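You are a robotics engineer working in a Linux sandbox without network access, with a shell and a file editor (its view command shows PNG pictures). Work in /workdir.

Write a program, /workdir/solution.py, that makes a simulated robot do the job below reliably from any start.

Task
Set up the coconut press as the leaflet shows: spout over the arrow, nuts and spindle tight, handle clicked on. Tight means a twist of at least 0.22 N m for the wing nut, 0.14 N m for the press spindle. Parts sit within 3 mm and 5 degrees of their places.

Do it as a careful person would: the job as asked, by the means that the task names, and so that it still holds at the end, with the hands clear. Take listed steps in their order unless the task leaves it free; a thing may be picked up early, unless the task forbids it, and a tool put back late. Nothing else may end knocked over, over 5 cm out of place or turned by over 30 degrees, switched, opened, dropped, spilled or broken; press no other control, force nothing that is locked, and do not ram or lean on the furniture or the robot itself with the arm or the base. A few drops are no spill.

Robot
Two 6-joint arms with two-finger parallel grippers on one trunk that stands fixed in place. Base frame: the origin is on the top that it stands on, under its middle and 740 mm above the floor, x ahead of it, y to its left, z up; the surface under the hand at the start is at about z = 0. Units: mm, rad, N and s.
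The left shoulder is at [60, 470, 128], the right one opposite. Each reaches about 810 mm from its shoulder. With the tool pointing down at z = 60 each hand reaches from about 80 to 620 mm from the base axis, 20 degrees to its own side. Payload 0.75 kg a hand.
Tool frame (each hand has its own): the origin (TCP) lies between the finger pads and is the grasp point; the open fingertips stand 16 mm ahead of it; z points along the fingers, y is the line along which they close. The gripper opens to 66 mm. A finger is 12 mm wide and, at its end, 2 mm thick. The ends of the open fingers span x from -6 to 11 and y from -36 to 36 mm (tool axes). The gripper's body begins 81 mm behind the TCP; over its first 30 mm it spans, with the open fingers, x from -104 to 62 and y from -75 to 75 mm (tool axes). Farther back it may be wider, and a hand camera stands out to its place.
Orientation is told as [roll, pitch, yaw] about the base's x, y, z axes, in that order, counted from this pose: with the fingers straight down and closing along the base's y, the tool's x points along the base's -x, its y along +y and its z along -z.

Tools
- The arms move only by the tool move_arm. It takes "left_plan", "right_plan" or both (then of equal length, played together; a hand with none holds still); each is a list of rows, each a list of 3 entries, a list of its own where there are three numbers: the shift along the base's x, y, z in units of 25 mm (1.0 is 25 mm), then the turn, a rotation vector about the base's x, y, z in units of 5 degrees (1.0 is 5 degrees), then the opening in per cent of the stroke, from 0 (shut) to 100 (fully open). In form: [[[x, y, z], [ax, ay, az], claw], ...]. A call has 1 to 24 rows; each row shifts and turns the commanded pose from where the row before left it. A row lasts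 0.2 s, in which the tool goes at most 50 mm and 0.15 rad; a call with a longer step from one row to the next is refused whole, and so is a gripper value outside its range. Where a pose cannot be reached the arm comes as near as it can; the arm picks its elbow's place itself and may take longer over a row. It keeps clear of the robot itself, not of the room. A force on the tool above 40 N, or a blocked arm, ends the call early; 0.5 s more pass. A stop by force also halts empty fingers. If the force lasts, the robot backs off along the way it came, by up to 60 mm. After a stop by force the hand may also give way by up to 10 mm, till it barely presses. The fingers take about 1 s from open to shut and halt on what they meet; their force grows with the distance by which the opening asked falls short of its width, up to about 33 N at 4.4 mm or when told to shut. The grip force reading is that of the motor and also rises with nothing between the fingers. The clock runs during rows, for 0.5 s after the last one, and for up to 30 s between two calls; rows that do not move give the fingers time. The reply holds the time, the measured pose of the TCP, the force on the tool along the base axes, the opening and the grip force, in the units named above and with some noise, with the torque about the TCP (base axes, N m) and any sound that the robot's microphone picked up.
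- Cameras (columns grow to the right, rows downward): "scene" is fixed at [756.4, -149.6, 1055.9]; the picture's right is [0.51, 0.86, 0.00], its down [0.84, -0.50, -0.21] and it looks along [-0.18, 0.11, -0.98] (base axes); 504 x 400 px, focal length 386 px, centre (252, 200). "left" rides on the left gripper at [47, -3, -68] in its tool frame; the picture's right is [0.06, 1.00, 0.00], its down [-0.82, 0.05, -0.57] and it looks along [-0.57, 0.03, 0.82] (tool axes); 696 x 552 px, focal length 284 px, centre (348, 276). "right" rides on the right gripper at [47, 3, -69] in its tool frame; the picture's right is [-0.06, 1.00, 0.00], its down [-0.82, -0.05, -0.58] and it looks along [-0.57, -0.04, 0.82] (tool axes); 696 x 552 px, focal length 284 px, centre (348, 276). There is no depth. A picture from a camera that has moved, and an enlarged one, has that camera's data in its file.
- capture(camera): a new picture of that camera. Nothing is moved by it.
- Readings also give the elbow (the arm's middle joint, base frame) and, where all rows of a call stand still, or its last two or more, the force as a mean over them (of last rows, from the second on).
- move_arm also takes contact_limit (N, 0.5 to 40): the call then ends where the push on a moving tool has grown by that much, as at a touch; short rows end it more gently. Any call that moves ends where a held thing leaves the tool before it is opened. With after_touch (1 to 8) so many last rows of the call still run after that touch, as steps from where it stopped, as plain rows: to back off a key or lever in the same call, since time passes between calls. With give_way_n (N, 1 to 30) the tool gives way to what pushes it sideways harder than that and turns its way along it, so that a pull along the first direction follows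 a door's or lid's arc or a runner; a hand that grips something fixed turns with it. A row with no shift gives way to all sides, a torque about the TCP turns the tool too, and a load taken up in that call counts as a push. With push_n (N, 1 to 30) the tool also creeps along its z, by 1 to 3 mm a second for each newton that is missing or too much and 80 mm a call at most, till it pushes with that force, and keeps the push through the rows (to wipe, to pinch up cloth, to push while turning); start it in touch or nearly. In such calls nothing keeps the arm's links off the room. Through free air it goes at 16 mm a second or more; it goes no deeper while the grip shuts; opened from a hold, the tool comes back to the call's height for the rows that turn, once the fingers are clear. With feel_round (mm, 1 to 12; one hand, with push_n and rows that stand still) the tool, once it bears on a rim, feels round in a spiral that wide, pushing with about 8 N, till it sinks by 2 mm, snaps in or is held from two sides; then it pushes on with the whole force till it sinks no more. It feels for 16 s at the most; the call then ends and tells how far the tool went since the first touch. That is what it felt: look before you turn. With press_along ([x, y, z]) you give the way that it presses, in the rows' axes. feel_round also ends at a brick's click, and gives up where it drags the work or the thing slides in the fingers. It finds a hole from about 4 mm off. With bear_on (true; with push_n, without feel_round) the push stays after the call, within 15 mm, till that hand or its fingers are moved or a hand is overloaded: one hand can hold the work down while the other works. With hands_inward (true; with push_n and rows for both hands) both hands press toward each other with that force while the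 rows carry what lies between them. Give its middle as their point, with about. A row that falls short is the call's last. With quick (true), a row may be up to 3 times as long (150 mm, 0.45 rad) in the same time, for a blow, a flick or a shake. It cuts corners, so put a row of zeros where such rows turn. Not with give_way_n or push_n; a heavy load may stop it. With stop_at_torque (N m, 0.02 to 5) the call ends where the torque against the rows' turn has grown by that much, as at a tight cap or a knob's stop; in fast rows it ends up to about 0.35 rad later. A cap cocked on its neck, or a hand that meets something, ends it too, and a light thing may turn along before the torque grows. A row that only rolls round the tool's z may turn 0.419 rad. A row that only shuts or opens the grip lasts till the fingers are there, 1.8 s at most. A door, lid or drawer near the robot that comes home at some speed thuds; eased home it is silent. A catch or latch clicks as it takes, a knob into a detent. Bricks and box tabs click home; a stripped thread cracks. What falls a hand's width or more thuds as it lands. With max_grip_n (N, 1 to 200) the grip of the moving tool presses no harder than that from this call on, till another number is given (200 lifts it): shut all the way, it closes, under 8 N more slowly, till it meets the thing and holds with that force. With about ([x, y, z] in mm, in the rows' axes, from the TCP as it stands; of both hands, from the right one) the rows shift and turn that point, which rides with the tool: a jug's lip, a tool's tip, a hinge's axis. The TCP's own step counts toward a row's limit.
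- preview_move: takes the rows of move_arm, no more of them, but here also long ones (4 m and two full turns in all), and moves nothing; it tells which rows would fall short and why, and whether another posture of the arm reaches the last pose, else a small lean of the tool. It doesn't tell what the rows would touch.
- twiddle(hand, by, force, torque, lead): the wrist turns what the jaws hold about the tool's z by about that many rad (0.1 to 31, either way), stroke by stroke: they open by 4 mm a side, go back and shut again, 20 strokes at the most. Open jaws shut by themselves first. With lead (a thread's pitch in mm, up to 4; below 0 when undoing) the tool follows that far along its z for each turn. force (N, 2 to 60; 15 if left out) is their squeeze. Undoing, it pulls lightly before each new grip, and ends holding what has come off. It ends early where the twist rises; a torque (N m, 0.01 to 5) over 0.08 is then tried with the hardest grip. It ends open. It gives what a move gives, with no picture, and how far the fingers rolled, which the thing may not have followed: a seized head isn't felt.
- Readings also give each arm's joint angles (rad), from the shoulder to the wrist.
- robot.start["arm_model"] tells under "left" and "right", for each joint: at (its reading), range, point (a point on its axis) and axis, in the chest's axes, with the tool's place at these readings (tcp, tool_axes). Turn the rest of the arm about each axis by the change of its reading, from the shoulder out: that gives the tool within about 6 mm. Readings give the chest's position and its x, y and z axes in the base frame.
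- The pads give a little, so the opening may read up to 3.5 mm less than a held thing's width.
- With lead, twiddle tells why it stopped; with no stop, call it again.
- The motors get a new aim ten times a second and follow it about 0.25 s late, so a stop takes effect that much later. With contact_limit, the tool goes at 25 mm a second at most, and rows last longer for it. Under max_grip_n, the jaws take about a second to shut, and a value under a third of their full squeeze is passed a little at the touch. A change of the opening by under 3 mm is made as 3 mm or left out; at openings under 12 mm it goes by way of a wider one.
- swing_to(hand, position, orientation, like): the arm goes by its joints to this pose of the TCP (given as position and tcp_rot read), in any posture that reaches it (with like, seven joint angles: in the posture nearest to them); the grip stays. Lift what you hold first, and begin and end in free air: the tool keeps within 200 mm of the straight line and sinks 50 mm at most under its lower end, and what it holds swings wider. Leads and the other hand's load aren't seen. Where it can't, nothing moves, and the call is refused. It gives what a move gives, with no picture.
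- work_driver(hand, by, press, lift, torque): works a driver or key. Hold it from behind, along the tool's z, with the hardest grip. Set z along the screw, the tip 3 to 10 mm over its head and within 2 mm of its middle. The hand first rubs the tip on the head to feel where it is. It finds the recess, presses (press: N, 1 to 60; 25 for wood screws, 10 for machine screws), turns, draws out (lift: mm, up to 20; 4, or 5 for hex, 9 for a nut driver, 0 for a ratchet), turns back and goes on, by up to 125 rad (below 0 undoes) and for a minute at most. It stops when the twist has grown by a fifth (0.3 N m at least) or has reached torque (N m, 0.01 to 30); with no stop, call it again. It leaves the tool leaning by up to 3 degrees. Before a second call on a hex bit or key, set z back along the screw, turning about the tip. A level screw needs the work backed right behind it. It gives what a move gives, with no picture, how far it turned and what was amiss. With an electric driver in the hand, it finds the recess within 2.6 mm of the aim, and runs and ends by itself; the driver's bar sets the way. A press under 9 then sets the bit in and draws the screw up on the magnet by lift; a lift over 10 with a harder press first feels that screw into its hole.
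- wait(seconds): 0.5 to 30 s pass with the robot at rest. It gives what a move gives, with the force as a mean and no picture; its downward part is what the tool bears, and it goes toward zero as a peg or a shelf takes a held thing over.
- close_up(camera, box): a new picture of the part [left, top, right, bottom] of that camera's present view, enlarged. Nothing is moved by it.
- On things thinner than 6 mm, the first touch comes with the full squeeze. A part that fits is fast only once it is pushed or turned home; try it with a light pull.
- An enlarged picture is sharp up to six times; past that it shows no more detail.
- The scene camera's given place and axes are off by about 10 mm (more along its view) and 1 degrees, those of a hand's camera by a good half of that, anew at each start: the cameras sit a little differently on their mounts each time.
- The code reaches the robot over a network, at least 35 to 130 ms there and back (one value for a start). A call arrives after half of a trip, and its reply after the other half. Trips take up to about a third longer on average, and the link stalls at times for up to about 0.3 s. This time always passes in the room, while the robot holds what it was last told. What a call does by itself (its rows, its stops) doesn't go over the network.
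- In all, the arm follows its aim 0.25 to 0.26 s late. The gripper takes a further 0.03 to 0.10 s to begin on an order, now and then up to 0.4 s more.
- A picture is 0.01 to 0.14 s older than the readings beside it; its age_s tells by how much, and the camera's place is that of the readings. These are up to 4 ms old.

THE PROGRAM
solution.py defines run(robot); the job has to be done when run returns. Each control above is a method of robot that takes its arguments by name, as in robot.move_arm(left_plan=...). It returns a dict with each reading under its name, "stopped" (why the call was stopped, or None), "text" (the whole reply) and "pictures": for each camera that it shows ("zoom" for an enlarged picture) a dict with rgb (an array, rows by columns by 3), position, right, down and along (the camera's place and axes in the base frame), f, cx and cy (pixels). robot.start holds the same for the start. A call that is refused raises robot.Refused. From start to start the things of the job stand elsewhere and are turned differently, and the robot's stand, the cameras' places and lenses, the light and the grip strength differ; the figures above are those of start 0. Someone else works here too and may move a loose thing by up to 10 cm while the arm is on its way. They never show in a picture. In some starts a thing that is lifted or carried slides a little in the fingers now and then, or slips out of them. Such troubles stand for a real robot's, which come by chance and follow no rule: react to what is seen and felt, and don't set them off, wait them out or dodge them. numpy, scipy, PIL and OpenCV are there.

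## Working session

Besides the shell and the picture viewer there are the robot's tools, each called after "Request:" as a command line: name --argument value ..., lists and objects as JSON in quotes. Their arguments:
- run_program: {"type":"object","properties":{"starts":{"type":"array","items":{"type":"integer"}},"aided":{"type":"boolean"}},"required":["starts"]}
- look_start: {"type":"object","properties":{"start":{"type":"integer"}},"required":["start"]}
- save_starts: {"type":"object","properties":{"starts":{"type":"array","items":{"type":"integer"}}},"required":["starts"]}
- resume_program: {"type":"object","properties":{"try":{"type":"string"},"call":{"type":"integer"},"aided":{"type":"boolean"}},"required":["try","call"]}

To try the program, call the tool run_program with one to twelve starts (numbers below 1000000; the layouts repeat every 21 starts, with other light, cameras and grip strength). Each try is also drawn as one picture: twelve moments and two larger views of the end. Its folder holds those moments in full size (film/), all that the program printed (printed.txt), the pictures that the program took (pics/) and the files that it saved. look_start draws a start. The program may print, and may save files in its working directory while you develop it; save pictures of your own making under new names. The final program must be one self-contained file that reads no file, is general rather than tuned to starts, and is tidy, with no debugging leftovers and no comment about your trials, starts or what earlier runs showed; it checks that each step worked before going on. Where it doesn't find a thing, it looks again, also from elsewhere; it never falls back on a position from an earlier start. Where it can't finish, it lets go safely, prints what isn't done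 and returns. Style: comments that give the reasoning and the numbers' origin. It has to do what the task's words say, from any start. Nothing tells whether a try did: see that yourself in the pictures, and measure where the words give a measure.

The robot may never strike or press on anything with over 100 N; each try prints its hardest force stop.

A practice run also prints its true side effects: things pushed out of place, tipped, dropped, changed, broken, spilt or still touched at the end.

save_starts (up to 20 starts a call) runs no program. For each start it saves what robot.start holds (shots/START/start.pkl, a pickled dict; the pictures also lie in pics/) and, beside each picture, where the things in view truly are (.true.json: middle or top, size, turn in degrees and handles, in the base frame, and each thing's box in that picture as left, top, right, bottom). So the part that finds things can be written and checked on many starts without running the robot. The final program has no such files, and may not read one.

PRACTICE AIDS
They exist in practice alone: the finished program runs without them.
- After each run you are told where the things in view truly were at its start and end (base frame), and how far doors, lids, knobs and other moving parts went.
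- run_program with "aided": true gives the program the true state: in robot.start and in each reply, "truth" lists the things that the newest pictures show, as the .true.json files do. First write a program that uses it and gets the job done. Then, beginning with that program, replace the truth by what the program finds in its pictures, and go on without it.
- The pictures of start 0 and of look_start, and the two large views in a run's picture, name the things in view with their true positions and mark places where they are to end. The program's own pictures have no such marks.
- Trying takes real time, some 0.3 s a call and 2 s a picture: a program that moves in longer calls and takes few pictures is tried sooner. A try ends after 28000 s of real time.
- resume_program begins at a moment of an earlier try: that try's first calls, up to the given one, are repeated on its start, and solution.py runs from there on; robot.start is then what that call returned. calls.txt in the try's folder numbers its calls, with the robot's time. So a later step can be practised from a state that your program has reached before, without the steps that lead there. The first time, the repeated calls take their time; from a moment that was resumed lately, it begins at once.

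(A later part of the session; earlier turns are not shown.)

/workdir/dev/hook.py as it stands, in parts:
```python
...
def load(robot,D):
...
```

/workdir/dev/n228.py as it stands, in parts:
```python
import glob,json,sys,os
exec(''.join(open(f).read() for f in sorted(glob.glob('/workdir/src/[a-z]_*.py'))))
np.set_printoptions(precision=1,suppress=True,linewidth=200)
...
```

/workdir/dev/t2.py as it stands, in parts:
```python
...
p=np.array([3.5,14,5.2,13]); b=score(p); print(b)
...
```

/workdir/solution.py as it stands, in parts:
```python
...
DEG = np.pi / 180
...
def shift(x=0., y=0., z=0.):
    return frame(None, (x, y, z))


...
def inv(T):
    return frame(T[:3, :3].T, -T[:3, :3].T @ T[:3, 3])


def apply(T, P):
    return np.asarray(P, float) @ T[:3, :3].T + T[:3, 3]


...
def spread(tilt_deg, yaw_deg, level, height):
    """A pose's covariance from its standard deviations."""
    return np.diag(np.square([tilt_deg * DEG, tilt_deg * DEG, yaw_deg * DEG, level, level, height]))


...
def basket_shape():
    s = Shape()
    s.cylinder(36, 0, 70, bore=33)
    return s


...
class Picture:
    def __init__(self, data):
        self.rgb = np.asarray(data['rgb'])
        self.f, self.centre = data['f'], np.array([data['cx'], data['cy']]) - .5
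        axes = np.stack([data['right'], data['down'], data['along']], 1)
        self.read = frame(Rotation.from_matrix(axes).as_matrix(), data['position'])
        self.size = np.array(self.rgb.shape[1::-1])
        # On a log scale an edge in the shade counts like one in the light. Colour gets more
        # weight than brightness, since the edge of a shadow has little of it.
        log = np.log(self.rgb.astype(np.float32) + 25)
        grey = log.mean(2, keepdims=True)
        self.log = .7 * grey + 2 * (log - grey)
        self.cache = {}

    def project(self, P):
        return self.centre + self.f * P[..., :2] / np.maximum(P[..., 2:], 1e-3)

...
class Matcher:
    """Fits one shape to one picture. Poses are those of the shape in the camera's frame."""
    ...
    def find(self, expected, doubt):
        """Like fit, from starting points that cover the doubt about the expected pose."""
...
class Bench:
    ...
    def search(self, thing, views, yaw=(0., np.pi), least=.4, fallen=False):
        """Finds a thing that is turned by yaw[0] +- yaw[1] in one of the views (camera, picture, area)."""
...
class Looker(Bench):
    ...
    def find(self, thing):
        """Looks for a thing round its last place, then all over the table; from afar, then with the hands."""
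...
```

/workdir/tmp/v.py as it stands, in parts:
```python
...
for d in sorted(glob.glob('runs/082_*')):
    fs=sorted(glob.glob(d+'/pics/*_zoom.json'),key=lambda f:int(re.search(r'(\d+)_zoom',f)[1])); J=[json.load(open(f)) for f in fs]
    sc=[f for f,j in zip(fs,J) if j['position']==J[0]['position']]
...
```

View /workdir/tmp/m.png

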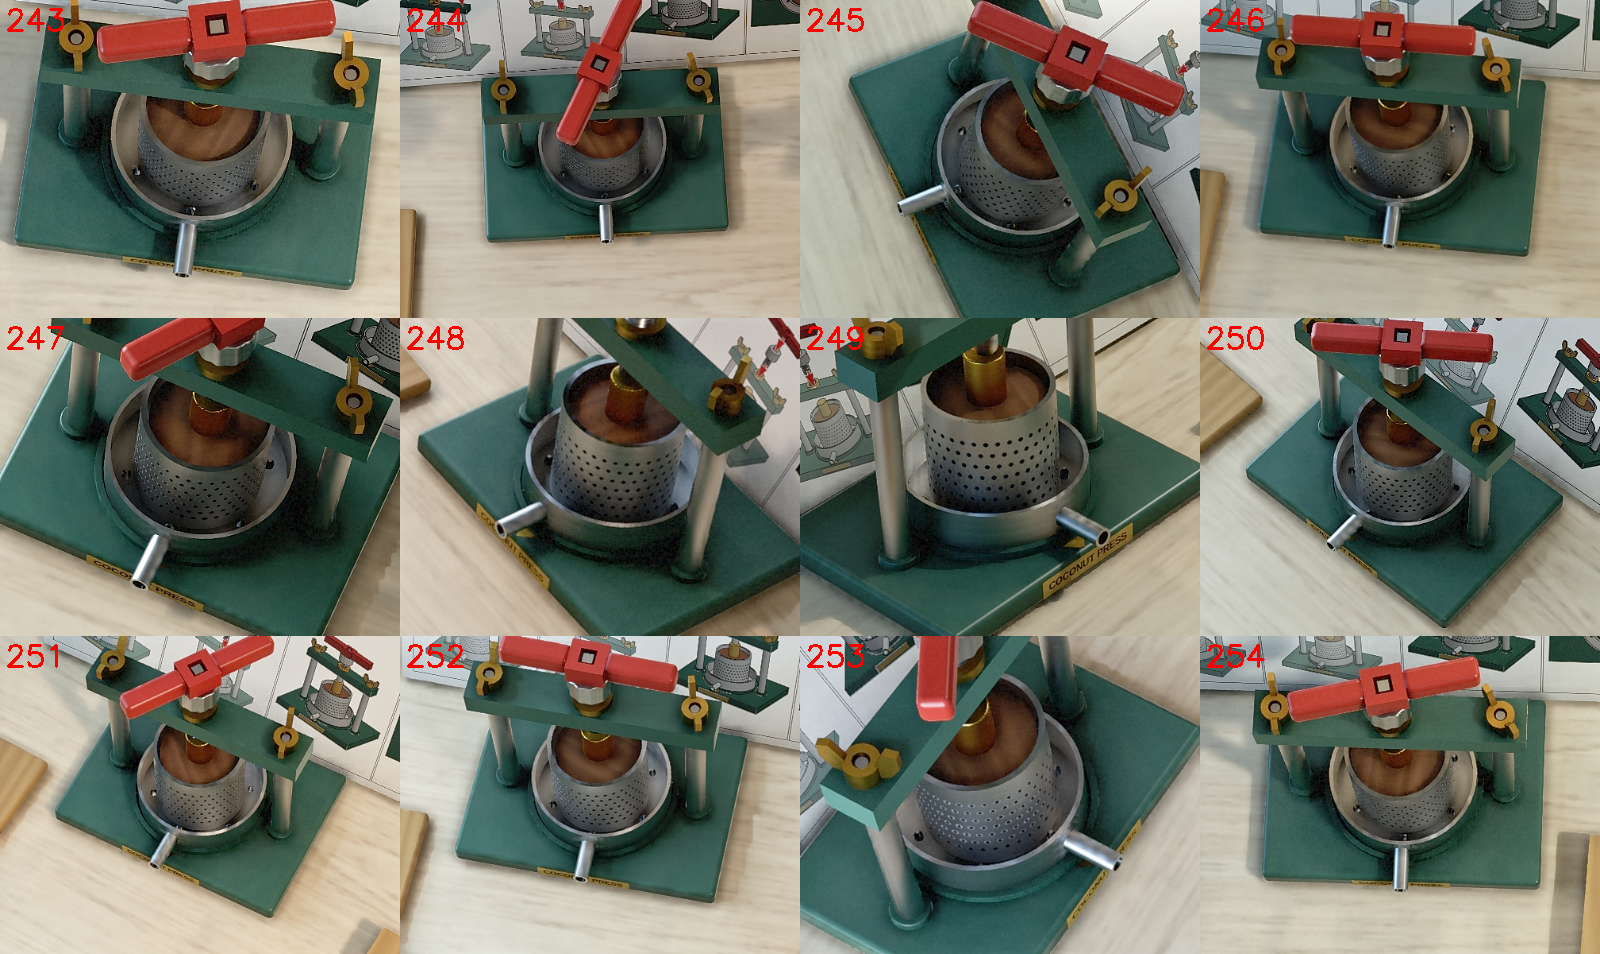

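```bash
cd /workdir && cat > tmp/v2.py <<'E'
import glob,json,re
exec(''.join(open(f).read() for f in sorted(glob.glob('/workdir/src/[a-z]_*.py'))))
PL={243:(573,-356),245:(631,-347),246:(608,-352),248:(619,-348),250:(593,-318),251:(611,-353),244:(569,-347),249:(562,-339)}
BA={243:(357,28),245:(364,23),246:(380,27),248:(368,29),250:(361,30),251:(345,21),244:(355,34),249:(352,25)}
out=[]
for s,pl in PL.items():
    fs=sorted(glob.glob(f'runs/082_start{s}/pics/*_zoom.json'),key=lambda f:int(re.search(r'(\d+)_zoom',f)[1])); J=[json.load(open(f)) for f in fs]
    def hit(j,z):
        r=np.array(j['along'])+np.array(j['right'])*(348-j['cx'])/j['f']+np.array(j['down'])*(276-j['cy'])/j['f']; p=np.array(j['position']); return (p+r*(z-p[2])/r[2])[:2]
    hand=[k for k,j in enumerate(J) if j['position']!=J[0]['position']]
    k=max(k for k in hand if norm(hit(J[k],28)-pl)<45); k=max(i for i in hand if i<k and norm(hit(J[i],50)-BA[s])<50)
    d=J[k]; d['rgb']=cv2.imread(fs[k][:-4]+'png')[:,:,::-1]; p=Picture(d)
    sh,T,_=Matcher(p,basket_shape()).find(inv(p.read)@shift(*hit(d,50),22),spread(5.,.1,15.,15.))
    eye=inv(T); turns=np.arctan2(eye[1,3],eye[0,3])+np.arange(70,291,2)*DEG; o=np.c_[np.cos(turns),np.sin(turns),0*turns]; st=np.arange(-7,7,.25)
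    P=np.array([(x,y,51) for x in st for y in st if np.hypot(x,y)<7]); g=cv2.GaussianBlur(p.log.mean(2),(0,0),1.)
    a,b=(cv2.remap(g,p.project(apply(T,P[:,None]+r*o)).astype(np.float32),None,1) for r in (26.5,27.5)); c=P[np.clip(b-a,0,.15).sum(1).argmax()]
    print(s,fs[k][-13:],f'basket fit {sh:.2f} bundle off the basket axis {norm(c[:2]):.1f}')
    im=(255*(p.rgb[:,:,::-1]/255.)**.55).astype(np.uint8).copy()
    for u in p.project(apply(T,(0,0,51)+27*o[::3])): cv2.circle(im,(int(u[0]*16),int(u[1]*16)),20,(0,0,255),-1,cv2.LINE_AA,4)
    cv2.putText(im,str(s),(5,40),0,1.4,(0,0,255),3); out.append(cv2.resize(im,(464,368)))
cv2.imwrite('tmp/m2.png',np.vstack([np.hstack(out[:4]),np.hstack(out[4:])]))
E
python tmp/v2.py; cmp solution.py tmp/solution_082.py && echo "solution.py is the tried file"; cat runs/082_*/printed.txt | cut -c1-45 | sed -E 's/row [0-9]+.*//' | sort | uniq -c; grep -l "left the tool" runs/082_*/printed.txt | wc -l
```

```text
243 295_zoom.json basket fit 0.32 bundle off the basket axis 5.9
245 262_zoom.json basket fit 0.85 bundle off the basket axis 0.6
246 336_zoom.json basket fit 0.83 bundle off the basket axis 1.6
248 249_zoom.json basket fit 0.78 bundle off the basket axis 0.8
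250 356_zoom.json basket fit 0.82 bundle off the basket axis 0.6
251 300_zoom.json basket fit 0.29 bundle off the basket axis 2.5
244 326_zoom.json basket fit 0.82 bundle off the basket axis 1.2
249 276_zoom.json basket fit 0.84 bundle off the basket axis 1.4
solution.py is the tried file
      1 Mishap: the beam is not where it was.
      5 Mishap: the left arm was stopped in 
      3 Mishap: the pan is not where it was.
      4 Mishap: the right arm was stopped in 
      1 Mishap: the wing nut is not where it was.
     12 The press is set up.
6
```

View /workdir/tmp/m2.png

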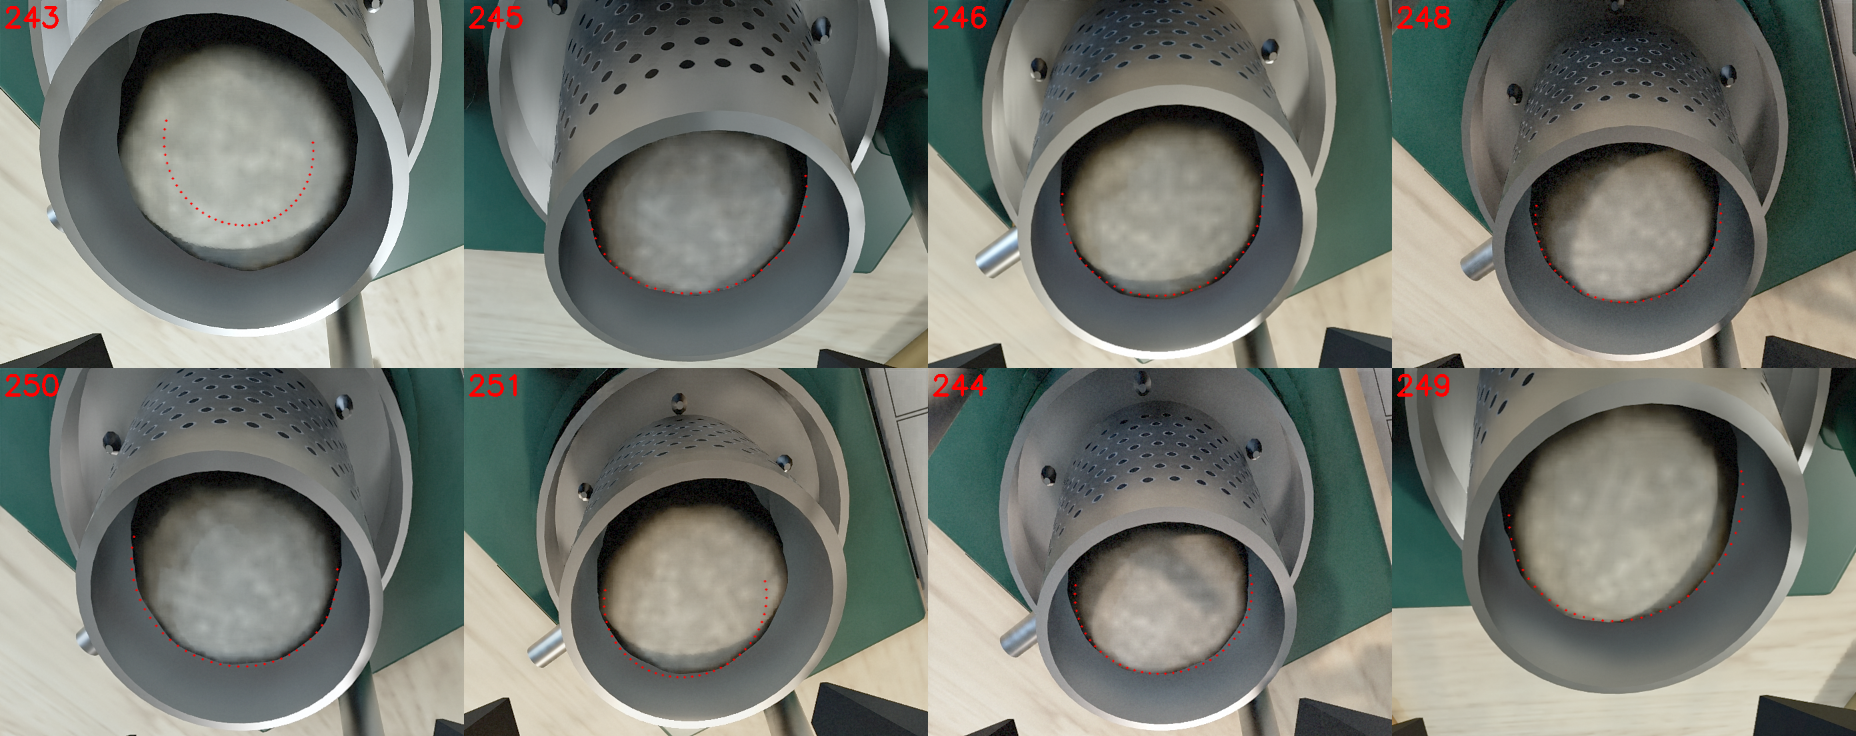

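```bash
cd /workdir && sed -i 's|sh,T,_=Matcher(p,basket_shape()).find(inv(p.read)@shift(\*hit(d,50),22),spread(5.,.1,15.,15.))|sh,T,_=max((Matcher(p,basket_shape()).find(inv(p.read)@shift(*c,z),spread(5.,.1,10.,10.)) for c in (BA[s],hit(d,50),hit(d,65)) for z in (5,14,22,30,40)),key=lambda f:f[0])|' tmp/v2.py && python tmp/v2.py; cmp solution.py tmp/solution_082.py && echo "solution.py is the tried file"
```

```text
243 295_zoom.json basket fit 0.90 bundle off the basket axis 1.3
245 262_zoom.json basket fit 0.85 bundle off the basket axis 0.6
246 336_zoom.json basket fit 0.83 bundle off the basket axis 1.6
248 249_zoom.json basket fit 0.78 bundle off the basket axis 0.8
250 356_zoom.json basket fit 0.82 bundle off the basket axis 0.6
251 300_zoom.json basket fit 0.82 bundle off the basket axis 1.1
244 326_zoom.json basket fit 0.82 bundle off the basket axis 1.2
249 276_zoom.json basket fit 0.84 bundle off the basket axis 1.4
solution.py is the tried file
```

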